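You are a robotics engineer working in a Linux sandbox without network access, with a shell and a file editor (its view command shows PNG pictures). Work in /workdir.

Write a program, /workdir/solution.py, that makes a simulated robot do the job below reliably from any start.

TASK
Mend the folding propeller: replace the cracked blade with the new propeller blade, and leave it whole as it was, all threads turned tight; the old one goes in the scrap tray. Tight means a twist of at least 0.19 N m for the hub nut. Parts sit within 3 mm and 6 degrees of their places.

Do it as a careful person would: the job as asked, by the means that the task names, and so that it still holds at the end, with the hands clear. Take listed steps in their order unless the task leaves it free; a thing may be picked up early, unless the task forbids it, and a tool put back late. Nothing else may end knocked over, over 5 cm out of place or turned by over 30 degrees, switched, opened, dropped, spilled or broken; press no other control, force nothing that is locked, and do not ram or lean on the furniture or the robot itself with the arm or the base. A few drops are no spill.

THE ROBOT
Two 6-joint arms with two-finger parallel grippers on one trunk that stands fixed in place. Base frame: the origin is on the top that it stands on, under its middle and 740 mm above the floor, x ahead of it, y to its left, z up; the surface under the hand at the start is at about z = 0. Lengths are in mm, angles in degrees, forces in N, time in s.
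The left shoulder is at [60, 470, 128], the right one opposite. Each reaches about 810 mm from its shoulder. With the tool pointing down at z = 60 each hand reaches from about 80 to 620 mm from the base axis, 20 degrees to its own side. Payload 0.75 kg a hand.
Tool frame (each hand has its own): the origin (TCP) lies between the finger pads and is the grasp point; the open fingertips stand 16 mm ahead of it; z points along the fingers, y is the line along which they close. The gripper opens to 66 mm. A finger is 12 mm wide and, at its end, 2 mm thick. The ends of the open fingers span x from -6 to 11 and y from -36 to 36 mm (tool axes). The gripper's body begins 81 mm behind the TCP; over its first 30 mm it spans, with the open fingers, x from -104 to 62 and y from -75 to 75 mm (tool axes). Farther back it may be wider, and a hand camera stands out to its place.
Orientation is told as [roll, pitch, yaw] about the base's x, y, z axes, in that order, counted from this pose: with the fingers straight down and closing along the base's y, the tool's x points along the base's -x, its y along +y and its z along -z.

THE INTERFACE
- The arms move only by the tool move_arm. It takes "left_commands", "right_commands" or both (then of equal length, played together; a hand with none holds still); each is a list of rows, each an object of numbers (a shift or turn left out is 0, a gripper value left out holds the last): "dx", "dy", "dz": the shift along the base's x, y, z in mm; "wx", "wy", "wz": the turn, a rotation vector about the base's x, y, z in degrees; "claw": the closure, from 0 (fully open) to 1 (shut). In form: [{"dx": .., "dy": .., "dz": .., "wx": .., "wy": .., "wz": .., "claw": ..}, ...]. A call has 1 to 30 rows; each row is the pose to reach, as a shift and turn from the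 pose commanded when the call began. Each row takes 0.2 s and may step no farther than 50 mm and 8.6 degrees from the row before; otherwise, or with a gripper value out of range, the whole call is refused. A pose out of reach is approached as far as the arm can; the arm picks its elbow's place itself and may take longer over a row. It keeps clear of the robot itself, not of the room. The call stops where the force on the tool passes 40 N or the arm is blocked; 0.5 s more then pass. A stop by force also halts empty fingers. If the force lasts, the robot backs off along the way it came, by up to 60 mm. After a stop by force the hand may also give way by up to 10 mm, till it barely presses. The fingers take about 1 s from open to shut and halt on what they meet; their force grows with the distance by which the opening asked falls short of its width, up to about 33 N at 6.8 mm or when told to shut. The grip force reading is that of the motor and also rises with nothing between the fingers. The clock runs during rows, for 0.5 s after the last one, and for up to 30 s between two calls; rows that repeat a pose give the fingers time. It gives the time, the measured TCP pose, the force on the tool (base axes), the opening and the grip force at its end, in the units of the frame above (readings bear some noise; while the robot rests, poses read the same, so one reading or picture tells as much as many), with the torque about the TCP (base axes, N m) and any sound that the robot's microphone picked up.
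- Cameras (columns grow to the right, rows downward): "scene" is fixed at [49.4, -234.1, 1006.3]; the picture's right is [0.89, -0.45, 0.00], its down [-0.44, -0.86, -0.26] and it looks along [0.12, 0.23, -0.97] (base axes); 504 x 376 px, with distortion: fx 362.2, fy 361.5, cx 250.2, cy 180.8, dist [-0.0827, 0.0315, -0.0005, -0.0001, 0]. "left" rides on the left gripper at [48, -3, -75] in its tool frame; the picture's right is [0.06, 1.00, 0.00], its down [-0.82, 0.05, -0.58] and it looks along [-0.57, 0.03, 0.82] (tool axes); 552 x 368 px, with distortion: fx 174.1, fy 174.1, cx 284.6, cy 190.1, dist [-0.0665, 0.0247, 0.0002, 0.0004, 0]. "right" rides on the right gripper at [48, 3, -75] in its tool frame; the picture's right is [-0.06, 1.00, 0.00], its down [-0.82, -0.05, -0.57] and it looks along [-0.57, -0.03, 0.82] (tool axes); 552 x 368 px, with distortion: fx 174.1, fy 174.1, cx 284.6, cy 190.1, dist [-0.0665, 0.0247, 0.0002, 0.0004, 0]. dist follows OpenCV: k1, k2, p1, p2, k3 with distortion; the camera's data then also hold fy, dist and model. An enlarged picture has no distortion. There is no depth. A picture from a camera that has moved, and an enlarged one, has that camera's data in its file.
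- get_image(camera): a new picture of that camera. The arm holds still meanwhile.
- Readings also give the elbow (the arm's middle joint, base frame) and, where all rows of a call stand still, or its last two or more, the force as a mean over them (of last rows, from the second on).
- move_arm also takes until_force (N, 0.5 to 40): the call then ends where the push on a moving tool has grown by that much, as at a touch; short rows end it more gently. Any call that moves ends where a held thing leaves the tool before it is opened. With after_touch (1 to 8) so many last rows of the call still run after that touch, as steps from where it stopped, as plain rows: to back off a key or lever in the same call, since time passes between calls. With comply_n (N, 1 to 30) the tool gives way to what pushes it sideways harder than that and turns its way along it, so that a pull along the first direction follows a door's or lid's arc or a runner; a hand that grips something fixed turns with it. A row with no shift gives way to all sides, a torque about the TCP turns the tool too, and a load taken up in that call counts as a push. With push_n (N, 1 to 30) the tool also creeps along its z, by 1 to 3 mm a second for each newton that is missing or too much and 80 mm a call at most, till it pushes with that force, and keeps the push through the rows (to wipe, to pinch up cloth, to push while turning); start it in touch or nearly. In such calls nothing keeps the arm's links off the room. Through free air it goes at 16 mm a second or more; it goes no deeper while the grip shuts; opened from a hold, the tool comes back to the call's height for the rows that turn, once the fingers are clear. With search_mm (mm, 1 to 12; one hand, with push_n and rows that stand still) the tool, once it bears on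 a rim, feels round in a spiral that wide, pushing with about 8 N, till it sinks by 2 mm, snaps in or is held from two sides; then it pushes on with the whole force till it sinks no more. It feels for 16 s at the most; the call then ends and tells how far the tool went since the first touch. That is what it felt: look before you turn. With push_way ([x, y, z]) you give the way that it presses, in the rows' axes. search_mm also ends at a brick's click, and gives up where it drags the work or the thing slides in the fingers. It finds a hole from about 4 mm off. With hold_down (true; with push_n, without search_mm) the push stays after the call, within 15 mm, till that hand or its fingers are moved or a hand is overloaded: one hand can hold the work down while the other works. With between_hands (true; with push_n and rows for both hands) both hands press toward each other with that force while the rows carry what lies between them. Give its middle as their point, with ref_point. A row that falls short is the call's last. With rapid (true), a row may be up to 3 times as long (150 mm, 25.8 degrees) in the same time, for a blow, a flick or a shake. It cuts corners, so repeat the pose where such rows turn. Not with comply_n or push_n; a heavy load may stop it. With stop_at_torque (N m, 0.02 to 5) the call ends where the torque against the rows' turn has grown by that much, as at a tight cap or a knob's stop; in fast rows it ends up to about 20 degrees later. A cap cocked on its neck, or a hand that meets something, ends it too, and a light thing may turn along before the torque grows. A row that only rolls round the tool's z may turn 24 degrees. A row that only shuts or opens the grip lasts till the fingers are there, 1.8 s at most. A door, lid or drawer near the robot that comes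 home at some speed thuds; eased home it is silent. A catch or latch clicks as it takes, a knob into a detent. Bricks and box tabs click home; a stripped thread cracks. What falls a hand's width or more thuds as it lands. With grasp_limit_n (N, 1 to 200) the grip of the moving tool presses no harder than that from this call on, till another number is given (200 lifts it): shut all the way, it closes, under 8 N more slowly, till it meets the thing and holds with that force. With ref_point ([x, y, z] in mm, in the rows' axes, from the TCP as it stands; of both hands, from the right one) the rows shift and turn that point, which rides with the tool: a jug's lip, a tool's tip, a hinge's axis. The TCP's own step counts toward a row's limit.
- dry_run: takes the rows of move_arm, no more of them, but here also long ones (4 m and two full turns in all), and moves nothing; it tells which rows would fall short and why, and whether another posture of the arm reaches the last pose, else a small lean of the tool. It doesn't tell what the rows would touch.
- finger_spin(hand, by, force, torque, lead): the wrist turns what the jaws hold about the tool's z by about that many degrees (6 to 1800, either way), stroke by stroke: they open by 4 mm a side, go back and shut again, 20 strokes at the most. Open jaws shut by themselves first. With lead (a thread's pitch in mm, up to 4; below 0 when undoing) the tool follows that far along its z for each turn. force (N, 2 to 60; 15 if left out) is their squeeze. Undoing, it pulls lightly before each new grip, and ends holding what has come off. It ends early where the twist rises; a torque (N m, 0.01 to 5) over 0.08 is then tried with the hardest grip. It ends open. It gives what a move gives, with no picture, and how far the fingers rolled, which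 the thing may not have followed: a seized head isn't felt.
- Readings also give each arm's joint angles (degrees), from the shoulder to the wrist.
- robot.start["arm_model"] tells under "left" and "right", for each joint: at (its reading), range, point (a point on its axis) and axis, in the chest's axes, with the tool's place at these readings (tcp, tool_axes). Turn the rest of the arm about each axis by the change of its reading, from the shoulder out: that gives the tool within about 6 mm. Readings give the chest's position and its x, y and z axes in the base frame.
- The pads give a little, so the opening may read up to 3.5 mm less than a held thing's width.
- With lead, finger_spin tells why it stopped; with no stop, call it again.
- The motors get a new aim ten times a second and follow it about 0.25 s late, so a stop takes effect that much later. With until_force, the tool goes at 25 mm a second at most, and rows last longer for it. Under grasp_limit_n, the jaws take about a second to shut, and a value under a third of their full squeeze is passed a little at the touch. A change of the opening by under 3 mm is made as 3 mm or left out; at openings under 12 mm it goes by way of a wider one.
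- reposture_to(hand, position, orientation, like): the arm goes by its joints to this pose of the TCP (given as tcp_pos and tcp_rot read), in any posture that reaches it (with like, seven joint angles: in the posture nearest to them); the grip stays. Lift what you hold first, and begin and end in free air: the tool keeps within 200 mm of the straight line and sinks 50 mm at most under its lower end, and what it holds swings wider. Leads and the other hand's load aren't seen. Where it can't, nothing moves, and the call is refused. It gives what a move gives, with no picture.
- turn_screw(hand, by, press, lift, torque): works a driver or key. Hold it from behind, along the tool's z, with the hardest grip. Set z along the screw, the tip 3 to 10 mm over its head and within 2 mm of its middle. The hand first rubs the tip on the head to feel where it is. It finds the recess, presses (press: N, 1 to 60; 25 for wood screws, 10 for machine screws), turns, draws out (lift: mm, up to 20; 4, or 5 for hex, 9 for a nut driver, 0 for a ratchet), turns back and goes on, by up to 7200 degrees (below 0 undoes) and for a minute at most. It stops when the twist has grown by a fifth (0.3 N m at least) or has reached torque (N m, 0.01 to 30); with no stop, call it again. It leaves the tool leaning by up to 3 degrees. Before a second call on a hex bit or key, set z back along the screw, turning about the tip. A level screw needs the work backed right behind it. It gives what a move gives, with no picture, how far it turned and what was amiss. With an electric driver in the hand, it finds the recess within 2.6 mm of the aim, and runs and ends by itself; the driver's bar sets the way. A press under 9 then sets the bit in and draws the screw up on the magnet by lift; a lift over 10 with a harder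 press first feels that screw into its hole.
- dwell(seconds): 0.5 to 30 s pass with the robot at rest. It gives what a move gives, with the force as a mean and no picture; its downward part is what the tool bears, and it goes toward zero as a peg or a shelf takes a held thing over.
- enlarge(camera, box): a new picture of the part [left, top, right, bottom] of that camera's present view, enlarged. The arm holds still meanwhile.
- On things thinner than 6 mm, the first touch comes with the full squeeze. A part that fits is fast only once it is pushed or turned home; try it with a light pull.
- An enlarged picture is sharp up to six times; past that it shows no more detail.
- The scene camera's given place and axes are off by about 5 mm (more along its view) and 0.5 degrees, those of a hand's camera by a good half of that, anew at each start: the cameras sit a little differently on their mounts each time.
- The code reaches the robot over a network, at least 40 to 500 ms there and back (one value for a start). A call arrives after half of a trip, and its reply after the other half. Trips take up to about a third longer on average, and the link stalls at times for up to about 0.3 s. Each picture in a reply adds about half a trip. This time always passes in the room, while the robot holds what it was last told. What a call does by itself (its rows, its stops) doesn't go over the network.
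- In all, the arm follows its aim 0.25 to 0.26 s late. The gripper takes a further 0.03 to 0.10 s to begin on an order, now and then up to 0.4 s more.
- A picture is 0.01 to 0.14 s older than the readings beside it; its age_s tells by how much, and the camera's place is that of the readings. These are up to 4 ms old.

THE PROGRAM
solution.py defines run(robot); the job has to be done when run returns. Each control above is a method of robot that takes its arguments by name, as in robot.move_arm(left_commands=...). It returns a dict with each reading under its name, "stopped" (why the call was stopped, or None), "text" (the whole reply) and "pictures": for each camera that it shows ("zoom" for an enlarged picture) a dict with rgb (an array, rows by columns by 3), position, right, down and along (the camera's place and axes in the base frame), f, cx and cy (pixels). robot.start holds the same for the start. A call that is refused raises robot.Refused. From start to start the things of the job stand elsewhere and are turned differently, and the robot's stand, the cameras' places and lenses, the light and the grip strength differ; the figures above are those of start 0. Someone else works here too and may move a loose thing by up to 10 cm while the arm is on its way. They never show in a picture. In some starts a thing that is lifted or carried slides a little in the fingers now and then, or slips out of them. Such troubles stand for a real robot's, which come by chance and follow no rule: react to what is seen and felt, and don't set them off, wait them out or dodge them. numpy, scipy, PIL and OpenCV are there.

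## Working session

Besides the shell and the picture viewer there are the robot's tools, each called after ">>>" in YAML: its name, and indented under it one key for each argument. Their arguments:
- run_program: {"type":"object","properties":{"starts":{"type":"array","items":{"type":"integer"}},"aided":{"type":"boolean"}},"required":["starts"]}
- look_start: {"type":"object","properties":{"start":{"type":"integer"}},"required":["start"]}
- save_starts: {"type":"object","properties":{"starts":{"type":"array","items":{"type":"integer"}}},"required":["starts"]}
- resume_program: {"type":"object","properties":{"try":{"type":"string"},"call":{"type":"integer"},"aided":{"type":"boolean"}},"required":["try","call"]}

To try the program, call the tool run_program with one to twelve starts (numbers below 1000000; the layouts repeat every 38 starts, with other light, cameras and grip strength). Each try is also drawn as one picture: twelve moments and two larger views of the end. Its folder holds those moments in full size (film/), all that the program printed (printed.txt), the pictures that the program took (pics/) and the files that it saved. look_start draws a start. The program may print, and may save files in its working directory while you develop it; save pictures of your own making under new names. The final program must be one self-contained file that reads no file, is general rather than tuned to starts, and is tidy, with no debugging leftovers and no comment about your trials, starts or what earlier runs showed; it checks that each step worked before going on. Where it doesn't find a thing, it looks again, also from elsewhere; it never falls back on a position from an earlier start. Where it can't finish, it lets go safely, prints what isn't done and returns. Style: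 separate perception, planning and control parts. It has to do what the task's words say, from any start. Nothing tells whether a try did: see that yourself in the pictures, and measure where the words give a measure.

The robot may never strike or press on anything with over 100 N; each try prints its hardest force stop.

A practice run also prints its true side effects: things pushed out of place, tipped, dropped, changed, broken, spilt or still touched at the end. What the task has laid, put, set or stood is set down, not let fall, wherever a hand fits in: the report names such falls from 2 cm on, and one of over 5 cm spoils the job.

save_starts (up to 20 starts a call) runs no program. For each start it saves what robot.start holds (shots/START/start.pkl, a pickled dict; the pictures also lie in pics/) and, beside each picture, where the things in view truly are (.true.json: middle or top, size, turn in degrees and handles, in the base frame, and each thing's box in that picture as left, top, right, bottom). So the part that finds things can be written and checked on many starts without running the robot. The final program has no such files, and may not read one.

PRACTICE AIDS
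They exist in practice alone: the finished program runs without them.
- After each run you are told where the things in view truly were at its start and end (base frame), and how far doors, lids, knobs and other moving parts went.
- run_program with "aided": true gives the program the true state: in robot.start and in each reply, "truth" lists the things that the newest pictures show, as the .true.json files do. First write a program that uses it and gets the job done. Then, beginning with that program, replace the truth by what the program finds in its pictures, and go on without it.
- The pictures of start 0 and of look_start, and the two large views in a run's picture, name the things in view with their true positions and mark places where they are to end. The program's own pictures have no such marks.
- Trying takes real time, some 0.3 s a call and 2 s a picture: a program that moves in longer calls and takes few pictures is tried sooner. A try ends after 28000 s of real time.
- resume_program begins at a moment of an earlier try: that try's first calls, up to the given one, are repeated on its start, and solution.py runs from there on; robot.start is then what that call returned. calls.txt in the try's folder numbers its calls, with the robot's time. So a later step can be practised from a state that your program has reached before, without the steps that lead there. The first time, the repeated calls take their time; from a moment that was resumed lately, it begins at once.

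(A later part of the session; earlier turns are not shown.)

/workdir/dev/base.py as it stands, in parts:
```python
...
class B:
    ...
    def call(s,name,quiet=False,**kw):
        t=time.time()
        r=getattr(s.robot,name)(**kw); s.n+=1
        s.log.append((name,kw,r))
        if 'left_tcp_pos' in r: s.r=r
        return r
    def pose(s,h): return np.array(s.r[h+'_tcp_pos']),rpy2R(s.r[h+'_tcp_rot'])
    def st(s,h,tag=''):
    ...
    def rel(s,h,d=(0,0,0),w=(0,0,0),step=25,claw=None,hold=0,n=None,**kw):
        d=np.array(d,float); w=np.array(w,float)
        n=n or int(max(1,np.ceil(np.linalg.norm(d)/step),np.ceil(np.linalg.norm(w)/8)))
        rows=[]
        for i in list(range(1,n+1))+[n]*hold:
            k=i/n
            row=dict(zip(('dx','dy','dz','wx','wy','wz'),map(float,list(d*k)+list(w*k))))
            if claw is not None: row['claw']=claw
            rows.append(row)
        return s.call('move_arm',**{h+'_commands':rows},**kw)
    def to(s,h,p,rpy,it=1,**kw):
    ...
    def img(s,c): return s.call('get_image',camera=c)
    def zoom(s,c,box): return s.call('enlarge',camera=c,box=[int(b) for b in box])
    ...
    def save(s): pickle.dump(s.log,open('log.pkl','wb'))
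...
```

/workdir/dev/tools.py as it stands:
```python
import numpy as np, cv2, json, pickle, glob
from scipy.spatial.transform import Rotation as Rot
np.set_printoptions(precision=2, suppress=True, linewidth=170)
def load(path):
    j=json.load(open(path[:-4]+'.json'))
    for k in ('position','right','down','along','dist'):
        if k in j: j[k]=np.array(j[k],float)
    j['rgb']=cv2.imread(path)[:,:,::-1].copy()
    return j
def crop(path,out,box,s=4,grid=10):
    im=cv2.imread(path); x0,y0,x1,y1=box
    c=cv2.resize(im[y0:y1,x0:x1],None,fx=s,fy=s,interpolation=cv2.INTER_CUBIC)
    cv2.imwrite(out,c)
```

View /workdir/pics/m.png

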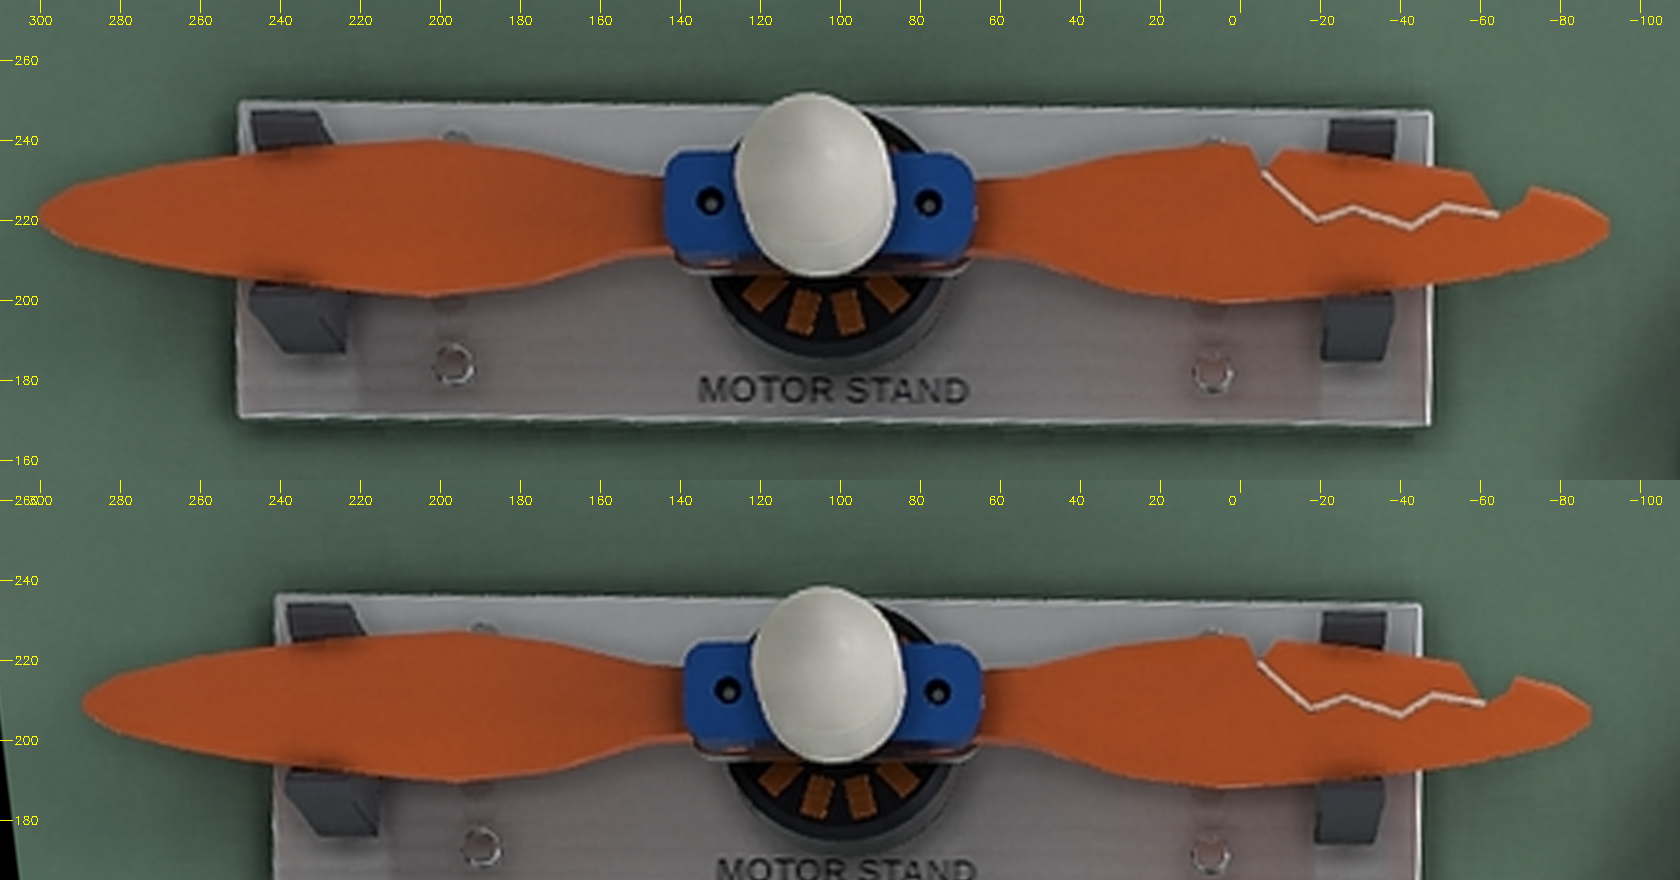

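```bash
cd /workdir; cat > dev/p0_geom.py <<'E'
import cv2
import numpy as np
from scipy.spatial.transform import Rotation

# ============================================================================
# Geometry. A pose is a 4 x 4 matrix; lengths are in mm, angles in degrees.
# ============================================================================

X, Y, Z = np.eye(3)
FINGERS_DOWN = np.diag([-1.0, 1.0, -1.0])


def turn(vector):
    return Rotation.from_rotvec(np.asarray(vector, float), degrees=True).as_matrix()


def turn_vector(rotation):
    return Rotation.from_matrix(rotation).as_rotvec(degrees=True)


def pose(place=(0, 0, 0), rotation=None):
    out = np.eye(4)
    out[:3, 3] = place
    if rotation is not None:
        out[:3, :3] = rotation
    return out


def flat_pose(place, yaw=0.0):
    return pose(place, turn(yaw * Z))


def tool_pose(place, yaw=0.0):
    """The tool with its fingers straight down."""
    return pose(place, turn(yaw * Z) @ FINGERS_DOWN)


def inverse(p):
    return pose(-p[:3, :3].T @ p[:3, 3], p[:3, :3].T)


def carry(p, points):
    return np.asarray(points, float) @ p[:3, :3].T + p[:3, 3]


def shifted(p, shift):
    return pose(p[:3, 3] + shift, p[:3, :3])


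def gap(goal, now):
    """Shift and turn that take one pose to the other, as six numbers."""
    return np.r_[goal[:3, 3] - now[:3, 3], turn_vector(goal[:3, :3] @ now[:3, :3].T)]


def stepped(p, step):
    return pose(p[:3, 3] + step[:3], turn(step[3:]) @ p[:3, :3])


def norm(vector):
    return float(np.linalg.norm(vector))


def unit(vectors):
    return vectors / np.maximum(np.linalg.norm(vectors, axis=-1, keepdims=True), 1e-9)


def wrap(angle, period=360.0):
    return (angle + period / 2) % period - period / 2


def yaw_of(p):
    return float(np.degrees(np.arctan2(p[1, 0], p[0, 0])))


def tilt_of(p):
    return float(np.degrees(np.arccos(np.clip(p[2, 2], -1, 1))))

E
cat > dev/v1.py <<'E'
class View:
    """One picture, its camera, and what each pixel's colour says."""

    def __init__(self, picture):
        self.rgb = np.asarray(picture["rgb"])
        axes = np.column_stack([picture["right"], picture["down"], picture["along"]])
        self.camera = pose(picture["position"], Rotation.from_matrix(axes).as_matrix())
        self.focal = np.array([picture["f"], picture.get("fy", picture["f"])], float)
        self.centre = np.array([picture["cx"], picture["cy"]], float)
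        self.dist = np.array(picture.get("dist", np.zeros(5)), float)
        self.size = np.array(self.rgb.shape[1::-1])
        self.image = cv2.GaussianBlur(self.rgb.astype(np.float32), (0, 0), 0.6)

    def pixels(self, points):
        """Pixels of points given in the camera's frame."""
        xy = points[..., :2] / np.maximum(points[..., 2:], 1.0)
        x, y = xy[..., 0], xy[..., 1]
        r2 = np.minimum(x * x + y * y, 4.0)
        k1, k2, p1, p2, k3 = self.dist
        radial = 1 + r2 * (k1 + r2 * (k2 + r2 * k3))
        bent = np.stack([x * radial + 2 * p1 * x * y + p2 * (r2 + 2 * x * x),
                         y * radial + p1 * (r2 + 2 * y * y) + 2 * p2 * x * y], -1)
        return bent * self.focal + self.centre

    def sample(self, pixels):
        return cv2.remap(self.image, pixels[..., 0].astype(np.float32), pixels[..., 1].astype(np.float32),
                         cv2.INTER_LINEAR, borderMode=cv2.BORDER_REPLICATE)


def ramp(value, low, high):
    return np.clip((value - low) / (high - low), 0, 1)


def colours(rgb):
    logs = np.log(rgb + 6.0)
    a, b = logs[..., 0] - logs[..., 1], logs[..., 2] - logs[..., 1]
    light = rgb.max(-1)
    table = ramp(-a - b, 0.12, 0.24) * ramp(-a, 0.0, 0.08) * ramp(b, 0.1, 0.0) * ramp(light, 25, 45)
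    orange = ramp(a, 0.15, 0.35) * ramp(a - b, 0.5, 0.9) * ramp(-b, 0.05, 0.2) * ramp(light, 70, 110)
    blue = ramp(b - a, 0.45, 0.9) * ramp(b, 0.05, 0.2)
    pale = ramp(np.hypot(a, b), 0.3, 0.15) * ramp(-a - b, 0.24, 0.12) * ramp(light, 70, 110)
    dark = ramp(light, 95, 65) * (1 - blue)
    return dict(table=table, orange=orange, blue=blue, pale=pale, dark=dark)


def ring(radius, z, count=48, centre=(0, 0)):
    angle = np.arange(count) * 2 * np.pi / count
    return np.c_[centre[0] + radius * np.cos(angle), centre[1] + radius * np.sin(angle), np.full(count, z)]


def slab(length, width, corner, heights):
    arc = np.linspace(0, np.pi / 2, 6 if corner else 1)
    points = []
    for k, (sx, sy) in enumerate([(1, 1), (-1, 1), (-1, -1), (1, -1)]):
        for t in arc + k * np.pi / 2:
            points += [(sx * (length / 2 - corner) + corner * np.cos(t),
                        sy * (width / 2 - corner) + corner * np.sin(t), z) for z in heights]
    return np.array(points)


def hull_outline(vertices, eye, step):
    """Points, tangents on the silhouette of a convex solid, seen from eye."""
    ahead = unit(vertices.mean(0) - eye)
    rays = unit(vertices - eye)
    ahead = unit(rays.mean(0))
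    for k in range(1,40):
        worst = rays[np.argmin(rays @ ahead)]
        if worst @ ahead > 0.2: break
        ahead = unit(ahead + worst * 0.2)
    side = unit(np.cross(ahead, X if abs(ahead[0]) < 0.8 else Y))
    flat = np.c_[rays @ side, rays @ np.cross(ahead, side)] / (rays @ ahead)[:, None]
    loop = vertices[cv2.convexHull((flat * 1000).astype(np.float32), returnPoints=False)[:, 0]]
    return along(np.vstack([loop, loop[:1]]), step)


def along(line, step):
    lengths = np.linalg.norm(np.diff(line, axis=0), axis=1)
    ends = np.r_[0, np.cumsum(lengths)]
    at = np.arange(step / 2, ends[-1], step)
    k = np.searchsorted(ends, at, "right") - 1
    tangents = unit(np.diff(line, axis=0))[k]
    return line[k] + tangents * (at - ends[k])[:, None], tangents


def find_edges(view, seen, points, tangents, inside, outside, reach):
    """For each outline point: its pixel, the outward normal, how far out the edge is, and a weight."""
    at = view.pixels(carry(seen, points))
    way = unit(view.pixels(carry(seen, points + 0.1 * tangents)) - at)
    normal = np.c_[way[:, 1], -way[:, 0]]
    steps = np.arange(-reach - 4, reach + 4.01, 0.5)
    spots = at[:, None] + steps[None, :, None] * normal[:, None]
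    rgb = (view.sample(spots) * 2 + view.sample(spots + 0.8*way[:, None]) + view.sample(spots - 0.8*way[:, None])) / 4
    kinds = colours(rgb)
    valid = np.all((spots > 1) & (spots < view.size - 2), -1) * (carry(seen, points)[:, 2:] > 10)
    inner = kinds[inside] * valid
    outer = np.max([kinds[k] for k in outside], 0) * valid * (1-kinds[inside])
    n = len(steps) - 16
    cut = lambda a, k: a[:, 8 + k:8 + k + n]
    fits = (cut(inner, -4) + cut(inner, -6)) * (cut(outer, 4) + cut(outer, 6)) / 4
    slope = np.linalg.norm(np.gradient(rgb, axis=1), axis=-1)
    score = fits * cut(slope, 0) * np.exp(-0.5 * (steps[8:8 + n] / (reach * 1.0)) ** 2)
    best = score.argmax(1)
    rows = np.arange(len(points))
    window = best[:, None] + 8 + np.arange(-3, 4)
    w = np.take_along_axis(slope, window, 1)
    w = np.maximum(w - 0.5 * w.max(1, keepdims=True), 0) + 1e-9
    offset = (w * steps[window]).sum(1) / w.sum(1)
    weight = ramp(fits[rows, best], 0.3, 0.7) * ramp(slope[rows, best + 8], 1.5, 5)
    return at + offset[:, None] * normal, normal, weight
E
cat > dev/m2.py <<'E'
import sys; sys.path.insert(0,'dev')
from tools import *
exec(open('dev/p0_geom.py').read()); exec(open('dev/v1.py').read())
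from scipy.optimize import least_squares
def spinner(r=18,z0=62,z1=86,z2=108):
    return np.vstack([ring(r,z0),ring(r,z1)])
def outlines(D,eye):
    o=[]
    o.append((*hull_outline(slab(D[0],D[1],0,[D[2]]),eye,4),'pale',('table',)))
    o.append((*hull_outline(slab(24,74,D[3],[53,62]),eye,1.5),'blue',('table','pale','orange','dark')))
    return o
def fit(view,seen,D,reaches,sig=(8,4)):
    s0=seen.copy()
    for reach in reaches:
        eye=inverse(seen)[:3,3]
        P=[];U=[];N=[];W=[]
        for p,t,i,o in outlines(D,eye):
            u,n,w=find_edges(view,seen,p,t,i,o,reach); P+=[p];U+=[u];N+=[n];W+=[w]
        P,U,N,W=map(np.concatenate,(P,U,N,W)); k=W>0; P,U,N,W=P[k],U[k],N[k],W[k]
        def res(x):
            s=stepped(pose(),x)@s0
            return np.r_[((view.pixels(carry(s,P))-U)*N).sum(1)*W/max(0.3,reach/8),x[:3]/sig[0],x[3:]/sig[1]]
        x=least_squares(res,np.zeros(6) if reach==reaches[0] else x,loss='cauchy').x
        seen=stepped(pose(),x)@s0
    r=((view.pixels(carry(seen,P))-U)*N).sum(1)
    return seen,P,U,N,W,r
if __name__=='__main__':
  D=[80,300,6,6]
  S=pose([215,100,0])
  out=[]
  for f in ['004_start4/pics/007_left','004_start4/pics/012_left','004_start4/pics/019_left','004_start4/pics/020_zoom','005_start4/pics/007_left','005_start4/pics/011_left']:
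    v=View(load('runs/'+f+'.png'))
    s0=inverse(v.camera)@S
    z=v.focal[0]/174
    seen,P,U,N,W,r=fit(v,s0,D,[20*z//1,14*z//1,8,5,3,2,2])
    cam=S@inverse(seen)
    print(f,len(P),'rms',np.sqrt(np.mean(np.minimum(r**2,1))).round(2),'mean',np.median(r).round(2),gap(cam,v.camera))
    im=cv2.resize(v.rgb[:,:,::-1],None,fx=2,fy=2,interpolation=cv2.INTER_CUBIC)
    for p,t,i,o in outlines(D,inverse(seen)[:3,3]):
        for u in v.pixels(carry(seen,p)): cv2.circle(im,tuple(np.round((u*2+0.5)*8).astype(int)),8,(0,0,255),-1,cv2.LINE_AA,3)
    for u in U: cv2.circle(im,tuple(np.round((u*2+0.5)*8).astype(int)),6,(0,255,255),-1,cv2.LINE_AA,3)
    out.append(im[:500,200:950])
  cv2.imwrite('pics/m.png',np.vstack([np.hstack(out[:3]),np.hstack(out[3:])]))
E
python3 dev/m2.py
```

```text
004_start4/pics/007_left 220 rms 0.3 mean -0.02 [13.56 -0.77  2.72  2.93 -1.95 -3.82]
004_start4/pics/012_left 199 rms 0.31 mean 0.02 [13.69 -0.68  2.5   2.9  -1.97 -4.43]
004_start4/pics/019_left 219 rms 0.43 mean 0.0 [ 4.57  6.82 -2.61  3.31 -2.98 -4.51]
004_start4/pics/020_zoom 155 rms 0.32 mean 0.01 [ 8.97  7.75 -0.3   3.01 -1.67 -4.56]
005_start4/pics/007_left 243 rms 0.43 mean 0.0 [ 5.21  7.16 -1.86  3.23 -2.61 -4.06]
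005_start4/pics/011_left 192 rms 0.39 mean -0.01 [ 6.21  5.04 -0.62  3.62 -4.46 -3.7 ]
```

View /workdir/pics/m.png

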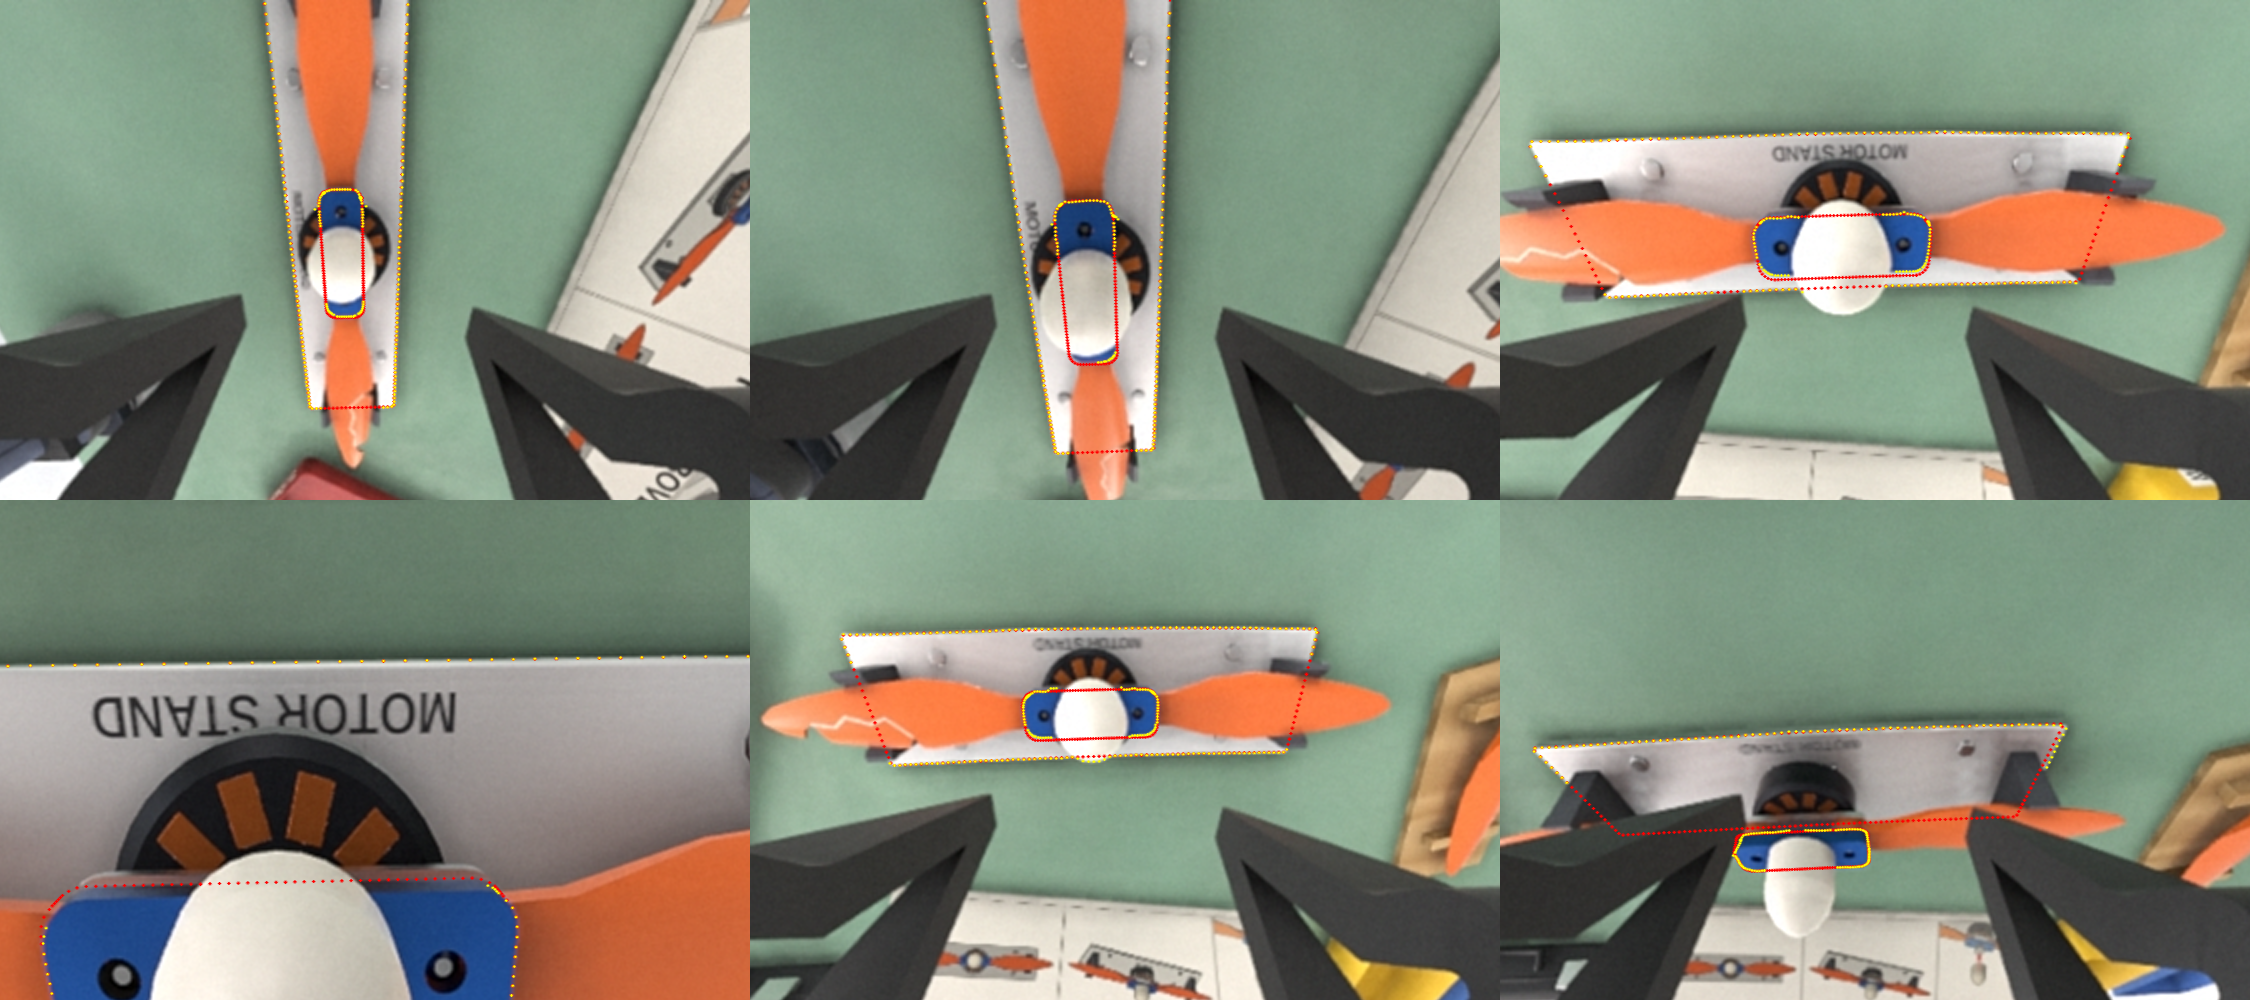

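```bash
cd /workdir; cat > dev/m3.py <<'E'
import sys; sys.path.insert(0,'dev')
from tools import *
exec(open('dev/p0_geom.py').read())
class Chain:
    def __init__(self, model, chest):
        used=[k for k,a in enumerate(model['axis']) if norm(a)>0.5]
        self.used=used
        self.at=np.array(model['at'])[used]; self.points=np.array(model['point'])[used]+chest
        self.axes=unit(np.array(model['axis'])[used]); self.range=np.array(model['range'])[used]
        self.tool=pose(np.array(model['tcp'])+chest,Rotation.from_matrix(np.array(model['tool_axes']).T).as_matrix())
    def forward(self,q):
        T=np.eye(4); P=[];A=[]
        for p,a,d in zip(self.points,self.axes,q-self.at):
            P.append(carry(T,p)); A.append(T[:3,:3]@a)
            R=turn(a*d); T=T@pose(p-R@p,R)
        T=T@self.tool; A=np.array(A)
        return T,np.vstack([np.cross(A,T[:3,3]-P).T*np.pi/180,A.T])
    def solve(self,T,q):
        for i in range(10):
            F,J=self.forward(q); q=q+np.linalg.solve(J,gap(T,F))
        return q
def rp(r,h): return pose(r[h+'_tcp_pos'],Rotation.from_euler('xyz',r[h+'_tcp_rot'],degrees=True).as_matrix()@FINGERS_DOWN)
if __name__=='__main__':
  st=pickle.load(open('shots/4/start.pkl','rb'))
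  ch=Chain(st['arm_model']['left'],np.array(st['chest position']))
  import matplotlib; matplotlib.use('Agg'); import matplotlib.pyplot as plt
  fig,ax=plt.subplots(2,6,figsize=(18,6))
  for run in ('004','005'):
    L=pickle.load(open(f'runs/{run}_start4/log.pkl','rb'))
    cmd=rp(st,'left'); E=[];Tq=[];Q=[]
    for n,kw,r in L:
        if n!='move_arm': continue
        row=kw['left_commands'][-1]
        cmd=stepped(cmd,np.array([row[k] for k in ('dx','dy','dz','wx','wy','wz')]))
        q=np.array(r['left_joint angles'])[ch.used]; T=rp(r,'left')
        F,J=ch.forward(q)
        q2=ch.solve(T,q); qc=ch.solve(cmd,q)
        tau=J.T@np.r_[np.array(r['left_force'])/1000*180/np.pi,r['left_torque']]
        E.append(qc-q2);Tq.append(tau);Q.append(q2)
        if len(E)<16: print(gap(T,F),qc-q2,tau)
    E,Tq,Q=map(np.array,(E,Tq,Q))
    for j in range(6):
        ax[0,j].plot(E[:,j],Tq[:,j],'.')
        ax[1,j].plot(E[1:,j],np.clip(np.diff(Q[:,j]),-1,1),'.')
  plt.tight_layout(); plt.savefig('pics/m.png',dpi=90)
E
python3 dev/m3.py
```

```text
Traceback (most recent call last):
  File "/workdir/dev/m3.py", line 26, in <module>
    import matplotlib; matplotlib.use('Agg'); import matplotlib.pyplot as plt
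    ^^^^^^^^^^^^^^^^^
ModuleNotFoundError: No module named 'matplotlib'
```

```bash
cd /workdir; cat >> dev/tools.py <<'E'
def scatter(x,y,title='',w=300,h=260,c=None):
    im=np.full((h,w,3),255,np.uint8); x=np.array(x,float);y=np.array(y,float)
    x0,x1,y0,y1=x.min(),x.max()+1e-9,y.min(),y.max()+1e-9
    f=lambda a,b:(int(20+(a-x0)/(x1-x0)*(w-40)),int(h-20-(b-y0)/(y1-y0)*(h-45)))
    cv2.line(im,f(0,y0),f(0,y1),(200,200,200)); cv2.line(im,f(x0,0),f(x1,0),(200,200,200))
    for k,(a,b) in enumerate(zip(x,y)): cv2.circle(im,f(a,b),2,(200,0,0) if c is None else [(200,0,0),(0,0,200),(0,150,0),(0,150,200),(200,0,200)][int(c[k])%5],-1)
    cv2.putText(im,f'{title} x[{x0:.2f},{x1:.2f}] y[{y0:.2f},{y1:.2f}]',(2,12),0,0.38,(0,0,0),1)
    return im
E
python3 - <<'E'
s=open('/workdir/dev/m3.py').read()
s=s.replace("  import matplotlib; matplotlib.use('Agg'); import matplotlib.pyplot as plt\n  fig,ax=plt.subplots(2,6,figsize=(18,6))\n","  AE=[];AT=[];AD=[];C=[]\n")
s=s[:s.index("    for j in range(6):")]+"""    AE+=list(E[1:]);AT+=list(Tq[1:]);AD+=list(np.clip(np.diff(Q,axis=0),-1,1));C+=[int(run)]*(len(E)-1)
  AE,AT,AD=map(np.array,(AE,AT,AD))
  cv2.imwrite('pics/m.png',np.vstack([np.hstack([scatter(AE[:,j],A[:,j],c=C) for j in range(6)]) for A in (AT,AD)]))
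"""
s=s.replace("len(E)<16","len(E)<8")
open('/workdir/dev/m3.py','w').write(s)
E
python3 dev/m3.py
```

```text
[-0.12  0.05 -0.13 -0.03 -0.05  0.01] [ 0.15  1.05 -1.55 -0.68 -0.21 -0.41] [-0.18  1.09  5.03 -0.21  3.39  0.03]
[ 0.11 -0.14 -0.37  0.    0.03  0.03] [ 0.15  0.71 -1.15 -1.13 -0.25  0.  ] [0.21 1.07 4.84 0.19 3.22 0.03]
[-0.29 -0.06  0.01  0.06  0.03 -0.03] [ 0.09  0.28 -0.57 -0.75 -0.02  0.02] [-0.35 -0.26  0.8  -0.14  0.71 -0.02]
[ 0.43  0.06 -0.24 -0.04  0.03  0.06] [ 0.05 -0.12 -0.27 -0.6   0.26 -0.03] [ 0.15 -0.98 -2.32 -0.01 -1.48  0.01]
[-0.08 -0.3  -0.25 -0.06  0.04  0.06] [ 0.03 -0.54 -0.36 -0.58  0.46 -0.15] [ 0.13 -0.71 -3.56 -0.05 -2.51  0.01]
[ 0.08 -0.45 -0.23 -0.02  0.05  0.07] [ 0.02  0.55 -0.2  -0.56 -0.35 -0.15] [ 0.16 -2.07 -2.13 -0.03 -0.19  0.03]
[ 0.28  0.03 -0.67  0.05  0.    0.05] [ 0.04  0.63 -0.57 -0.56 -0.06  0.17] [ 0.46 -1.69 -1.05  0.25  0.41  0.01]
[-0.12  0.05 -0.13 -0.03 -0.05  0.01] [ 0.15  1.05 -1.55 -0.68 -0.21 -0.41] [-0.18  1.09  5.03 -0.21  3.39  0.03]
[ 0.11 -0.14 -0.37  0.    0.03  0.03] [ 0.15  0.71 -1.15 -1.13 -0.25  0.  ] [0.21 1.07 4.84 0.19 3.22 0.03]
[-0.24 -0.2  -0.19 -0.04  0.03 -0.  ] [-0.32  0.56 -0.95  0.42  0.45 -0.06] [ 0.16  1.3   4.85  0.21  2.6  -0.05]
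[ 0.09 -0.36 -0.31 -0.05 -0.02 -0.05] [-0.47 -0.88 -0.1   0.57 -0.08 -0.22] [ 0.07 -0.85 -4.29 -0.04 -2.45  0.01]
[ 0.22 -0.14 -0.28  0.06  0.07 -0.02] [ 0.02 -1.42  0.05  0.28 -0.24 -0.27] [ 0.7  -0.16 -4.27 -0.4  -2.36  0.07]
[-0.18  0.01 -0.4   0.12 -0.06  0.01] [-0.36 -1.47 -0.32  0.81 -0.23 -0.59] [ 0.37  1.66 -0.18  0.17 -1.18 -0.03]
[-0.1  -0.27 -0.19 -0.02  0.02 -0.  ] [-0.02 -1.08  0.09  0.07 -0.65 -0.17] [ 1.    0.08 -4.4  -0.38 -2.53  0.1 ]
```

View /workdir/pics/m.png

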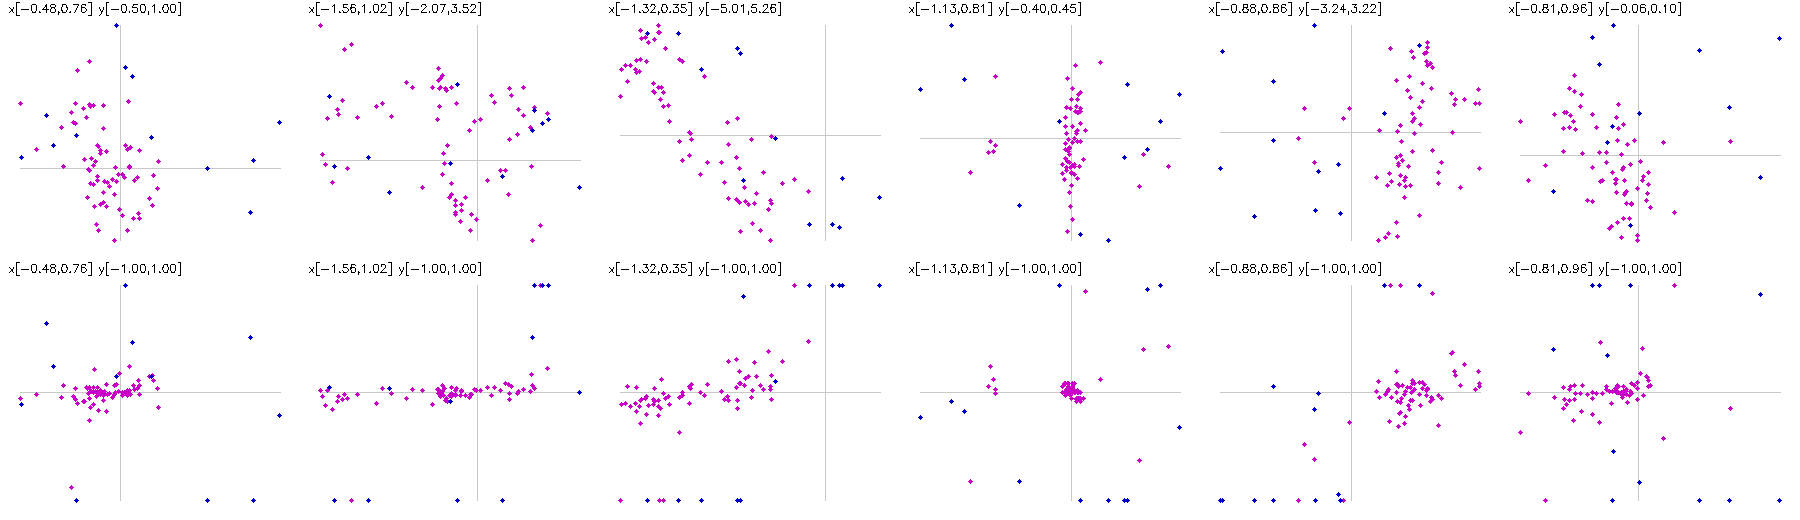

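```bash
cd /workdir; sed -n '/^class Chain/,/^def rp/p' dev/m3.py > dev/chain.py; cat > dev/e3.py <<'E'
def run(robot):
    b=B(robot); st=robot.start
    ch=Chain(st['arm_model']['left'],np.array(st['chest position']))
    H=np.array([t for t in st['truth'] if t['name']=='spinner'][0]['centre'])*[1,1,0]
    cmd=rp(st,'left'); rec=[]
    def play(poses,tag,**kw):
        nonlocal cmd
        rows=[dict(zip(('dx','dy','dz','wx','wy','wz'),map(float,gap(p,cmd)))) for p in poses]
        r=b.call('move_arm',left_commands=rows,**kw); cmd=poses[-1]
        q=np.array(r['left_joint angles'])[ch.used]
        rec.append((tag,r['time'],ch.solve(cmd,q),ch.solve(rp(r,'left'),q),gap(cmd,rp(r,'left')),r['left_force'],r['left_torque']))
    def go(T):
        g=gap(T,cmd); n=int(max(1,np.ceil(norm(g[:3])/25),np.ceil(norm(g[3:])/8)))
        play([stepped(cmd,g*k/n) for k in range(1,n+1)],'go')
    try:
        T0=tool_pose(H+[0,0,170],-90); go(T0)
        q0=ch.solve(T0,rec[-1][3])
        amp=np.array([0.8,2.4,1.6,1.6,1.6,1.2])
        for a in list(np.arange(0,1.01,.125))+list(np.arange(.875,-1.01,-.125))+list(np.arange(-.875,1.01,.125)):
            play([ch.forward(q0+a*amp)[0]],'ramp')
        for k in range(3): play([cmd],'wait')
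        b.call('dwell',seconds=10); play([cmd],'wait')
        amp=np.array([0.4,1.5,0.8,0.9,0.7,0.5])
        for d in ([0,0,20],[0,0,-20],[15,0,0],[-15,0,0],[0,15,0],[0,-15,0]):
            go(shifted(T0,d)); go(T0)
            play([ch.forward(q0+amp*(1.3-k//2*0.08)*(-1)**(k//2))[0] for k in range(28)]+[T0],'dither')
        # hand-eye and finger pictures
        for yaw in (-90,-45,0,45,90,0,-90,-135,-180):
            go(tool_pose(H+[0,0,150],yaw)); b.img('left'); rec.append(('img',b.r))
        go(tool_pose(H+[0,0,150],-90)); go(tool_pose([H[0],H[1]-250,200],-90) if 0 else tool_pose([130,330,160],-90)); go(tool_pose([130,260,45],-60))
        for c in (0,0.25,0.5,0.65,0.8,1):
            b.call('move_arm',left_commands=[{'claw':c}]); b.st('left'); b.img('left'); b.zoom('left',[190,100,380,226])
    finally:
        b.save(); pickle.dump(rec,open('rec.pkl','wb'))
E
cat dev/base.py dev/p0_geom.py dev/chain.py dev/e3.py > solution.py
```

```text
(no output)
```

>>> run_program:
  starts: [3,34]
  aided: true

```text
start 3: the program ran to its end; ended at 142 s after 104 calls; force stops 1, the hardest at 40 N; side effects: none; picture: runs/006_start3/film.png
truly, at the start (base frame, mm): propeller blade middle [269.0, 372.0, 28.0], turned -5.0 degrees; propeller blade middle [215.0, 153.0, 49.0], turned 90.0 degrees; clamp bar middle [215.0, 50.0, 57.0], turned -90.0 degrees; spinner middle [215.0, 50.0, 85.0], turned -90.0 degrees; cracked blade middle [215.0, -53.0, 49.0], turned -90.0 degrees; scrap tray top [247.0, -273.0, 4.0], turned -72.0 degrees; blade rest middle [267.0, 372.0, 12.0], turned -95.0 degrees; leaflet middle [549.0, 48.0, 133.0], turned -94.0 degrees; scrap tray middle [247.0, -273.0, 14.0], turned -72.0 degrees; parts bin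 middle [550.0, 390.0, 30.0], turned -90.0 degrees; copper link middle [-20.0, -150.0, 8.0], turned -90.0 degrees; parts bin middle [550.0, 560.0, 30.0], turned -90.0 degrees
truly, at the end (base frame, mm): propeller blade middle [269.0, 372.0, 28.0], turned -5.0 degrees; propeller blade middle [215.0, 153.0, 49.0], turned 90.0 degrees; clamp bar middle [215.0, 50.0, 57.0], turned -90.0 degrees; spinner middle [215.0, 50.0, 85.0], turned -90.0 degrees; cracked blade middle [215.0, -53.0, 49.0], turned -90.0 degrees; scrap tray top [247.0, -273.0, 4.0], turned -72.0 degrees; blade rest middle [267.0, 372.0, 12.0], turned -95.0 degrees; leaflet middle [549.0, 48.0, 133.0], turned -94.0 degrees; scrap tray middle [247.0, -273.0, 14.0], turned -72.0 degrees; parts bin middle [550.0, 390.0, 30.0], turned -90.0 degrees; copper link middle [-20.0, -150.0, 8.0], turned -90.0 degrees; parts bin middle [550.0, 560.0, 30.0], turned -90.0 degrees
#87 t=133.6  left p=[191.1, 337.1, 84.0] rot=[0.7, -1.2, -32.1] F=[0.2, -0.4, 6.9] T=[0.22, 0.21, -0.03] w=66.1 g=0.1 stop=None
#90 t=135.1  left p=[190.9, 337.3, 83.6] rot=[0.7, -1.1, -32.1] F=[0.1, -1.2, 6.4] T=[0.23, 0.27, 0.0] w=49.9 g=0.0 stop=None
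#93 t=136.9  left p=[190.9, 337.2, 83.4] rot=[0.7, -1.1, -32.1] F=[-1.4, 2.2, 4.7] T=[0.11, 0.1, -0.01] w=33.1 g=0.1 stop=None
#96 t=138.6  left p=[190.8, 337.3, 83.3] rot=[0.7, -1.0, -32.1] F=[-1.2, 3.0, 3.7] T=[0.09, 0.08, 0.01] w=22.9 g=0.0 stop=None
#99 t=140.2  left p=[190.7, 337.4, 83.1] rot=[0.7, -1.0, -32.1] F=[-1.0, 2.4, 3.7] T=[0.08, 0.08, -0.02] w=13.0 g=0.0 stop=None
#102 t=141.8  left p=[190.6, 337.5, 82.9] rot=[0.7, -1.0, -32.1] F=[-1.8, 2.7, 3.7] T=[0.07, 0.07, -0.01] w=0.0 g=25.8 stop=None

start 34: the program ran to its end; ended at 153 s after 104 calls; force stops 0; side effects: none; picture: runs/006_start34/film.png
truly, at the start (base frame, mm): propeller blade middle [241.0, 245.0, 28.0], turned -23.0 degrees; propeller blade middle [215.0, 53.0, 49.0], turned 90.0 degrees; clamp bar middle [215.0, -50.0, 57.0], turned -90.0 degrees; spinner middle [215.0, -50.0, 85.0], turned -90.0 degrees; cracked blade middle [215.0, -153.0, 49.0], turned -90.0 degrees; scrap tray top [297.0, -372.0, 4.0], turned -82.0 degrees; leaflet middle [545.0, -57.0, 133.0], turned -80.0 degrees; blade rest middle [240.0, 245.0, 12.0], turned -113.0 degrees; scrap tray middle [297.0, -372.0, 14.0], turned -82.0 degrees; parts bin middle [550.0, 290.0, 30.0], turned -90.0 degrees; copper link middle [-20.0, -250.0, 8.0], turned -90.0 degrees
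truly, at the end (base frame, mm): propeller blade middle [241.0, 245.0, 28.0], turned -23.0 degrees; propeller blade middle [215.0, 53.0, 49.0], turned 90.0 degrees; clamp bar middle [215.0, -50.0, 57.0], turned -90.0 degrees; spinner middle [215.0, -50.0, 85.0], turned -90.0 degrees; cracked blade middle [215.0, -153.0, 49.0], turned -90.0 degrees; scrap tray top [297.0, -372.0, 4.0], turned -82.0 degrees; blade rest middle [240.0, 245.0, 12.0], turned -113.0 degrees; scrap tray middle [297.0, -372.0, 14.0], turned -82.0 degrees; leaflet middle [545.0, -57.0, 133.0], turned -80.0 degrees; copper link middle [-20.0, -250.0, 8.0], turned -90.0 degrees; parts bin middle [550.0, 290.0, 30.0], turned -90.0 degrees
#87 t=142.2  left p=[126.9, 266.6, 55.5] rot=[-1.4, -0.9, -59.9] F=[1.6, -0.5, 6.8] T=[0.35, 0.15, 0.02] w=66.0 g=0.1 stop=None
#90 t=144.1  left p=[126.8, 267.0, 54.6] rot=[-1.3, -0.8, -59.9] F=[0.4, 2.4, 4.3] T=[0.12, -0.01, -0.04] w=49.9 g=0.1 stop=None
#93 t=146.1  left p=[126.6, 267.2, 54.1] rot=[-1.3, -0.6, -59.9] F=[0.5, 4.7, 2.5] T=[-0.03, -0.02, -0.06] w=33.0 g=0.1 stop=None
#96 t=148.1  left p=[125.9, 267.2, 53.9] rot=[-1.2, -0.6, -59.9] F=[1.5, -0.8, 3.2] T=[0.21, 0.14, 0.06] w=23.1 g=0.0 stop=None
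#99 t=150.1  left p=[126.0, 267.4, 53.7] rot=[-1.2, -0.6, -59.9] F=[-0.4, 1.2, 3.2] T=[0.25, 0.21, 0.04] w=13.0 g=0.2 stop=None
#102 t=152.0  left p=[125.8, 267.5, 53.5] rot=[-1.1, -0.6, -59.9] F=[1.1, 1.3, 3.3] T=[0.24, 0.17, 0.0] w=0.0 g=25.3 stop=None
```

```bash
cd /workdir; cat > dev/m4.py <<'E'
import sys; sys.path.insert(0,'dev')
from tools import *
rows=[]
for d in sorted(glob.glob('runs/*'))[-2:]:
    rec=pickle.load(open(d+'/rec.pkl','rb'))
    R=[r for r in rec if r[0] in('ramp','wait')]
    C=np.array([r[2] for r in R]); Q=np.array([r[3] for r in R]); c0=C[0]
    rows.append(np.hstack([scatter(C[:,j]-c0[j],Q[:,j]-c0[j]) for j in range(6)]))
    print(d,c0)
    for k,r in enumerate(rec):
        if r[0] in('wait','dither') or (r[0]=='go' and k+1<len(rec) and rec[k+1][0]=='dither'): print(r[0],r[1],r[2]-r[3],r[4],r[5])
cv2.imwrite('pics/m.png',np.vstack(rows))
E
python3 dev/m4.py
```

```text
runs/006_start3 [ 69.75  17.87  77.01  -0.02  85.17 -20.29]
wait 40.1 [ 11.42  10.08  -7.6    1.62  -1.82 -25.56] [-61.36 -76.68 -36.51  -1.41   3.73 -36.62] [-1.0, 2.2, 1.6]
wait 41.0 [ 11.39  10.01  -7.53   1.61  -1.92 -25.58] [-61.16 -76.58 -36.41  -1.51   3.7  -36.62] [-0.7, 3.3, 2.4]
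wait 41.9 [ 11.33  10.01  -7.57   1.71  -1.89 -25.55] [-61.06 -76.58 -36.21  -1.54   3.79 -36.51] [-0.1, 2.2, 1.1]
wait 53.5 [ 11.32   9.86  -7.7    1.66  -2.01 -25.55] [-60.46 -77.18 -34.61  -1.92   3.66 -36.5 ] [-1.3, 3.6, 0.7]
go 55.5 [ 11.48   7.41  -5.76   0.49  -2.8  -25.13] [-61.4  -73.4  -25.6   -1.25   0.23 -36.59] [9.3, -14.3, 5.1]
dither 62.0 [ 11.58   8.59  -6.94   0.54  -2.21 -25.25] [-60.1  -77.1  -27.9   -0.68   0.42 -36.8 ] [-3.6, 6.4, -6.3]
go 63.8 [ 11.58   8.61  -7.72   0.51  -1.74 -25.25] [-59.3  -78.2  -23.9   -0.96   0.32 -36.79] [-4.5, 7.5, -8.0]
dither 70.3 [ 11.56   8.65  -6.78   0.45  -2.31 -25.26] [-59.8  -76.7  -29.1   -0.55   0.35 -36.8 ] [-1.1, 1.5, -2.5]
go 72.1 [ 11.79   7.92  -6.33   0.51  -2.44 -25.03] [-62.5  -75.9  -26.3   -0.96   0.32 -36.79] [8.5, -12.3, 5.5]
dither 78.6 [ 11.63   8.44  -6.65   0.44  -2.33 -24.99] [-60.6  -76.4  -28.3   -0.64   0.32 -36.6 ] [0.1, 0.0, -0.4]
go 80.3 [ 11.19   8.99  -7.6    0.54  -1.94 -25.34] [-56.7  -77.4  -27.2   -0.67   0.42 -36.5 ] [-6.8, 8.8, -7.4]
dither 86.8 [ 11.63   8.53  -6.58   0.46  -2.29 -25.19] [-60.8  -76.2  -29.3   -0.45   0.39 -36.8 ] [0.5, -2.5, -0.4]
go 88.6 [ 11.86   9.57  -7.16   0.51  -2.15 -24.96] [-60.7  -79.7  -33.6    0.13   0.58 -36.8 ] [-7.8, 14.5, -7.6]
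dither 95.1 [ 11.37   8.33  -6.86   0.62  -2.22 -25.16] [-59.4  -76.   -26.4   -0.9    0.45 -36.49] [-0.1, -1.5, -0.8]
go 96.8 [ 11.23   7.48  -6.26   0.69  -2.29 -25.4 ] [-60.4  -73.   -23.5   -1.22   0.45 -36.59] [9.9, -16.4, 4.5]
dither 103.4 [ 11.6    8.88  -6.72   0.49  -2.11 -25.03] [-60.5  -76.4  -31.1   -0.06   0.51 -36.6 ] [2.0, -2.5, 3.4]
runs/006_start34 [ 73.41  43.59  33.8   -0.01 102.65 -16.64]
wait 44.4 [ 0.61  0.65 -0.28 -1.27 -0.57  0.24] [-0.58 -3.12 -5.07  0.17 -1.28 -0.16] [-2.7, 13.0, -1.6]
wait 45.3 [ 0.6   0.63 -0.26 -1.27 -0.57  0.23] [-0.48 -3.02 -4.97  0.17 -1.28 -0.16] [-2.6, 11.7, -2.0]
wait 46.3 [ 0.59  0.65 -0.31 -1.27 -0.53  0.22] [-0.38 -3.02 -4.87  0.17 -1.28 -0.16] [-2.8, 11.2, -1.5]
wait 58.0 [ 0.55  0.44 -0.25 -1.31 -0.61  0.26] [ 0.12 -2.92 -3.27 -0.03 -1.38 -0.07] [-1.6, 7.4, -0.8]
go 60.3 [ 0.34 -2.86  2.34 -1.57 -2.35  0.12] [ 2.3  -0.3  15.   -2.3  -2.3   0.15] [8.2, -30.2, 5.8]
dither 66.9 [ 0.32 -1.37  1.41 -1.41 -1.39 -0.11] [ 1.8  -0.1   5.7  -0.9  -1.7  -0.11] [0.4, -4.1, 0.2]
go 68.9 [ 0.32 -0.77  1.01 -1.4  -1.28 -0.01] [ 2.1  -1.    2.   -0.6  -1.6  -0.01] [-6.5, 20.2, -7.8]
dither 75.4 [ 0.5  -1.32  2.12 -1.47 -1.97  0.13] [ 0.5  -0.9   1.6  -0.7  -1.7  -0.01] [4.9, -15.1, 6.8]
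go 77.3 [ 0.76 -2.31  1.57 -1.51 -1.6   0.39] [-1.9  -1.   13.8  -1.8  -2.1  -0.03] [9.2, -28.0, 6.2]
dither 83.9 [ 0.51 -0.74  0.34 -1.43 -0.86  0.18] [ 0.5  -1.6   5.2  -0.8  -1.7  -0.01] [2.7, -6.9, 2.2]
go 85.8 [ 0.18 -0.23 -0.32 -1.34 -0.67 -0.23] [ 3.6  -2.    3.7  -0.8  -1.6  -0.11] [-6.0, 18.5, -8.4]
dither 92.4 [ 0.42 -0.83  0.67 -1.2  -1.13  0.24] [ 0.6  -1.7   4.4  -0.9  -1.5   0.09] [4.1, -11.2, 3.8]
go 94.3 [ 0.45  0.39 -0.03 -1.22 -0.93  0.27] [ 0.9 -3.5 -3.6 -0.2 -1.3  0.1] [-7.8, 26.2, -8.3]
dither 100.9 [ 0.43 -1.38  1.53 -1.3  -1.48  0.22] [ 0.5  -0.5   5.2  -0.9  -1.6   0.09] [4.8, -15.8, 5.5]
go 103.0 [ 0.35 -0.6  -1.86 -1.29  0.09  0.16] [ 2.2  -3.4  15.   -1.9  -1.9   0.07] [7.9, -28.7, 7.4]
dither 109.6 [ 0.52  0.31 -2.97 -1.24  0.83  0.26] [ 0.7  -4.6  12.2  -1.4  -1.7  -0.02] [7.8, -25.9, 6.7]
```

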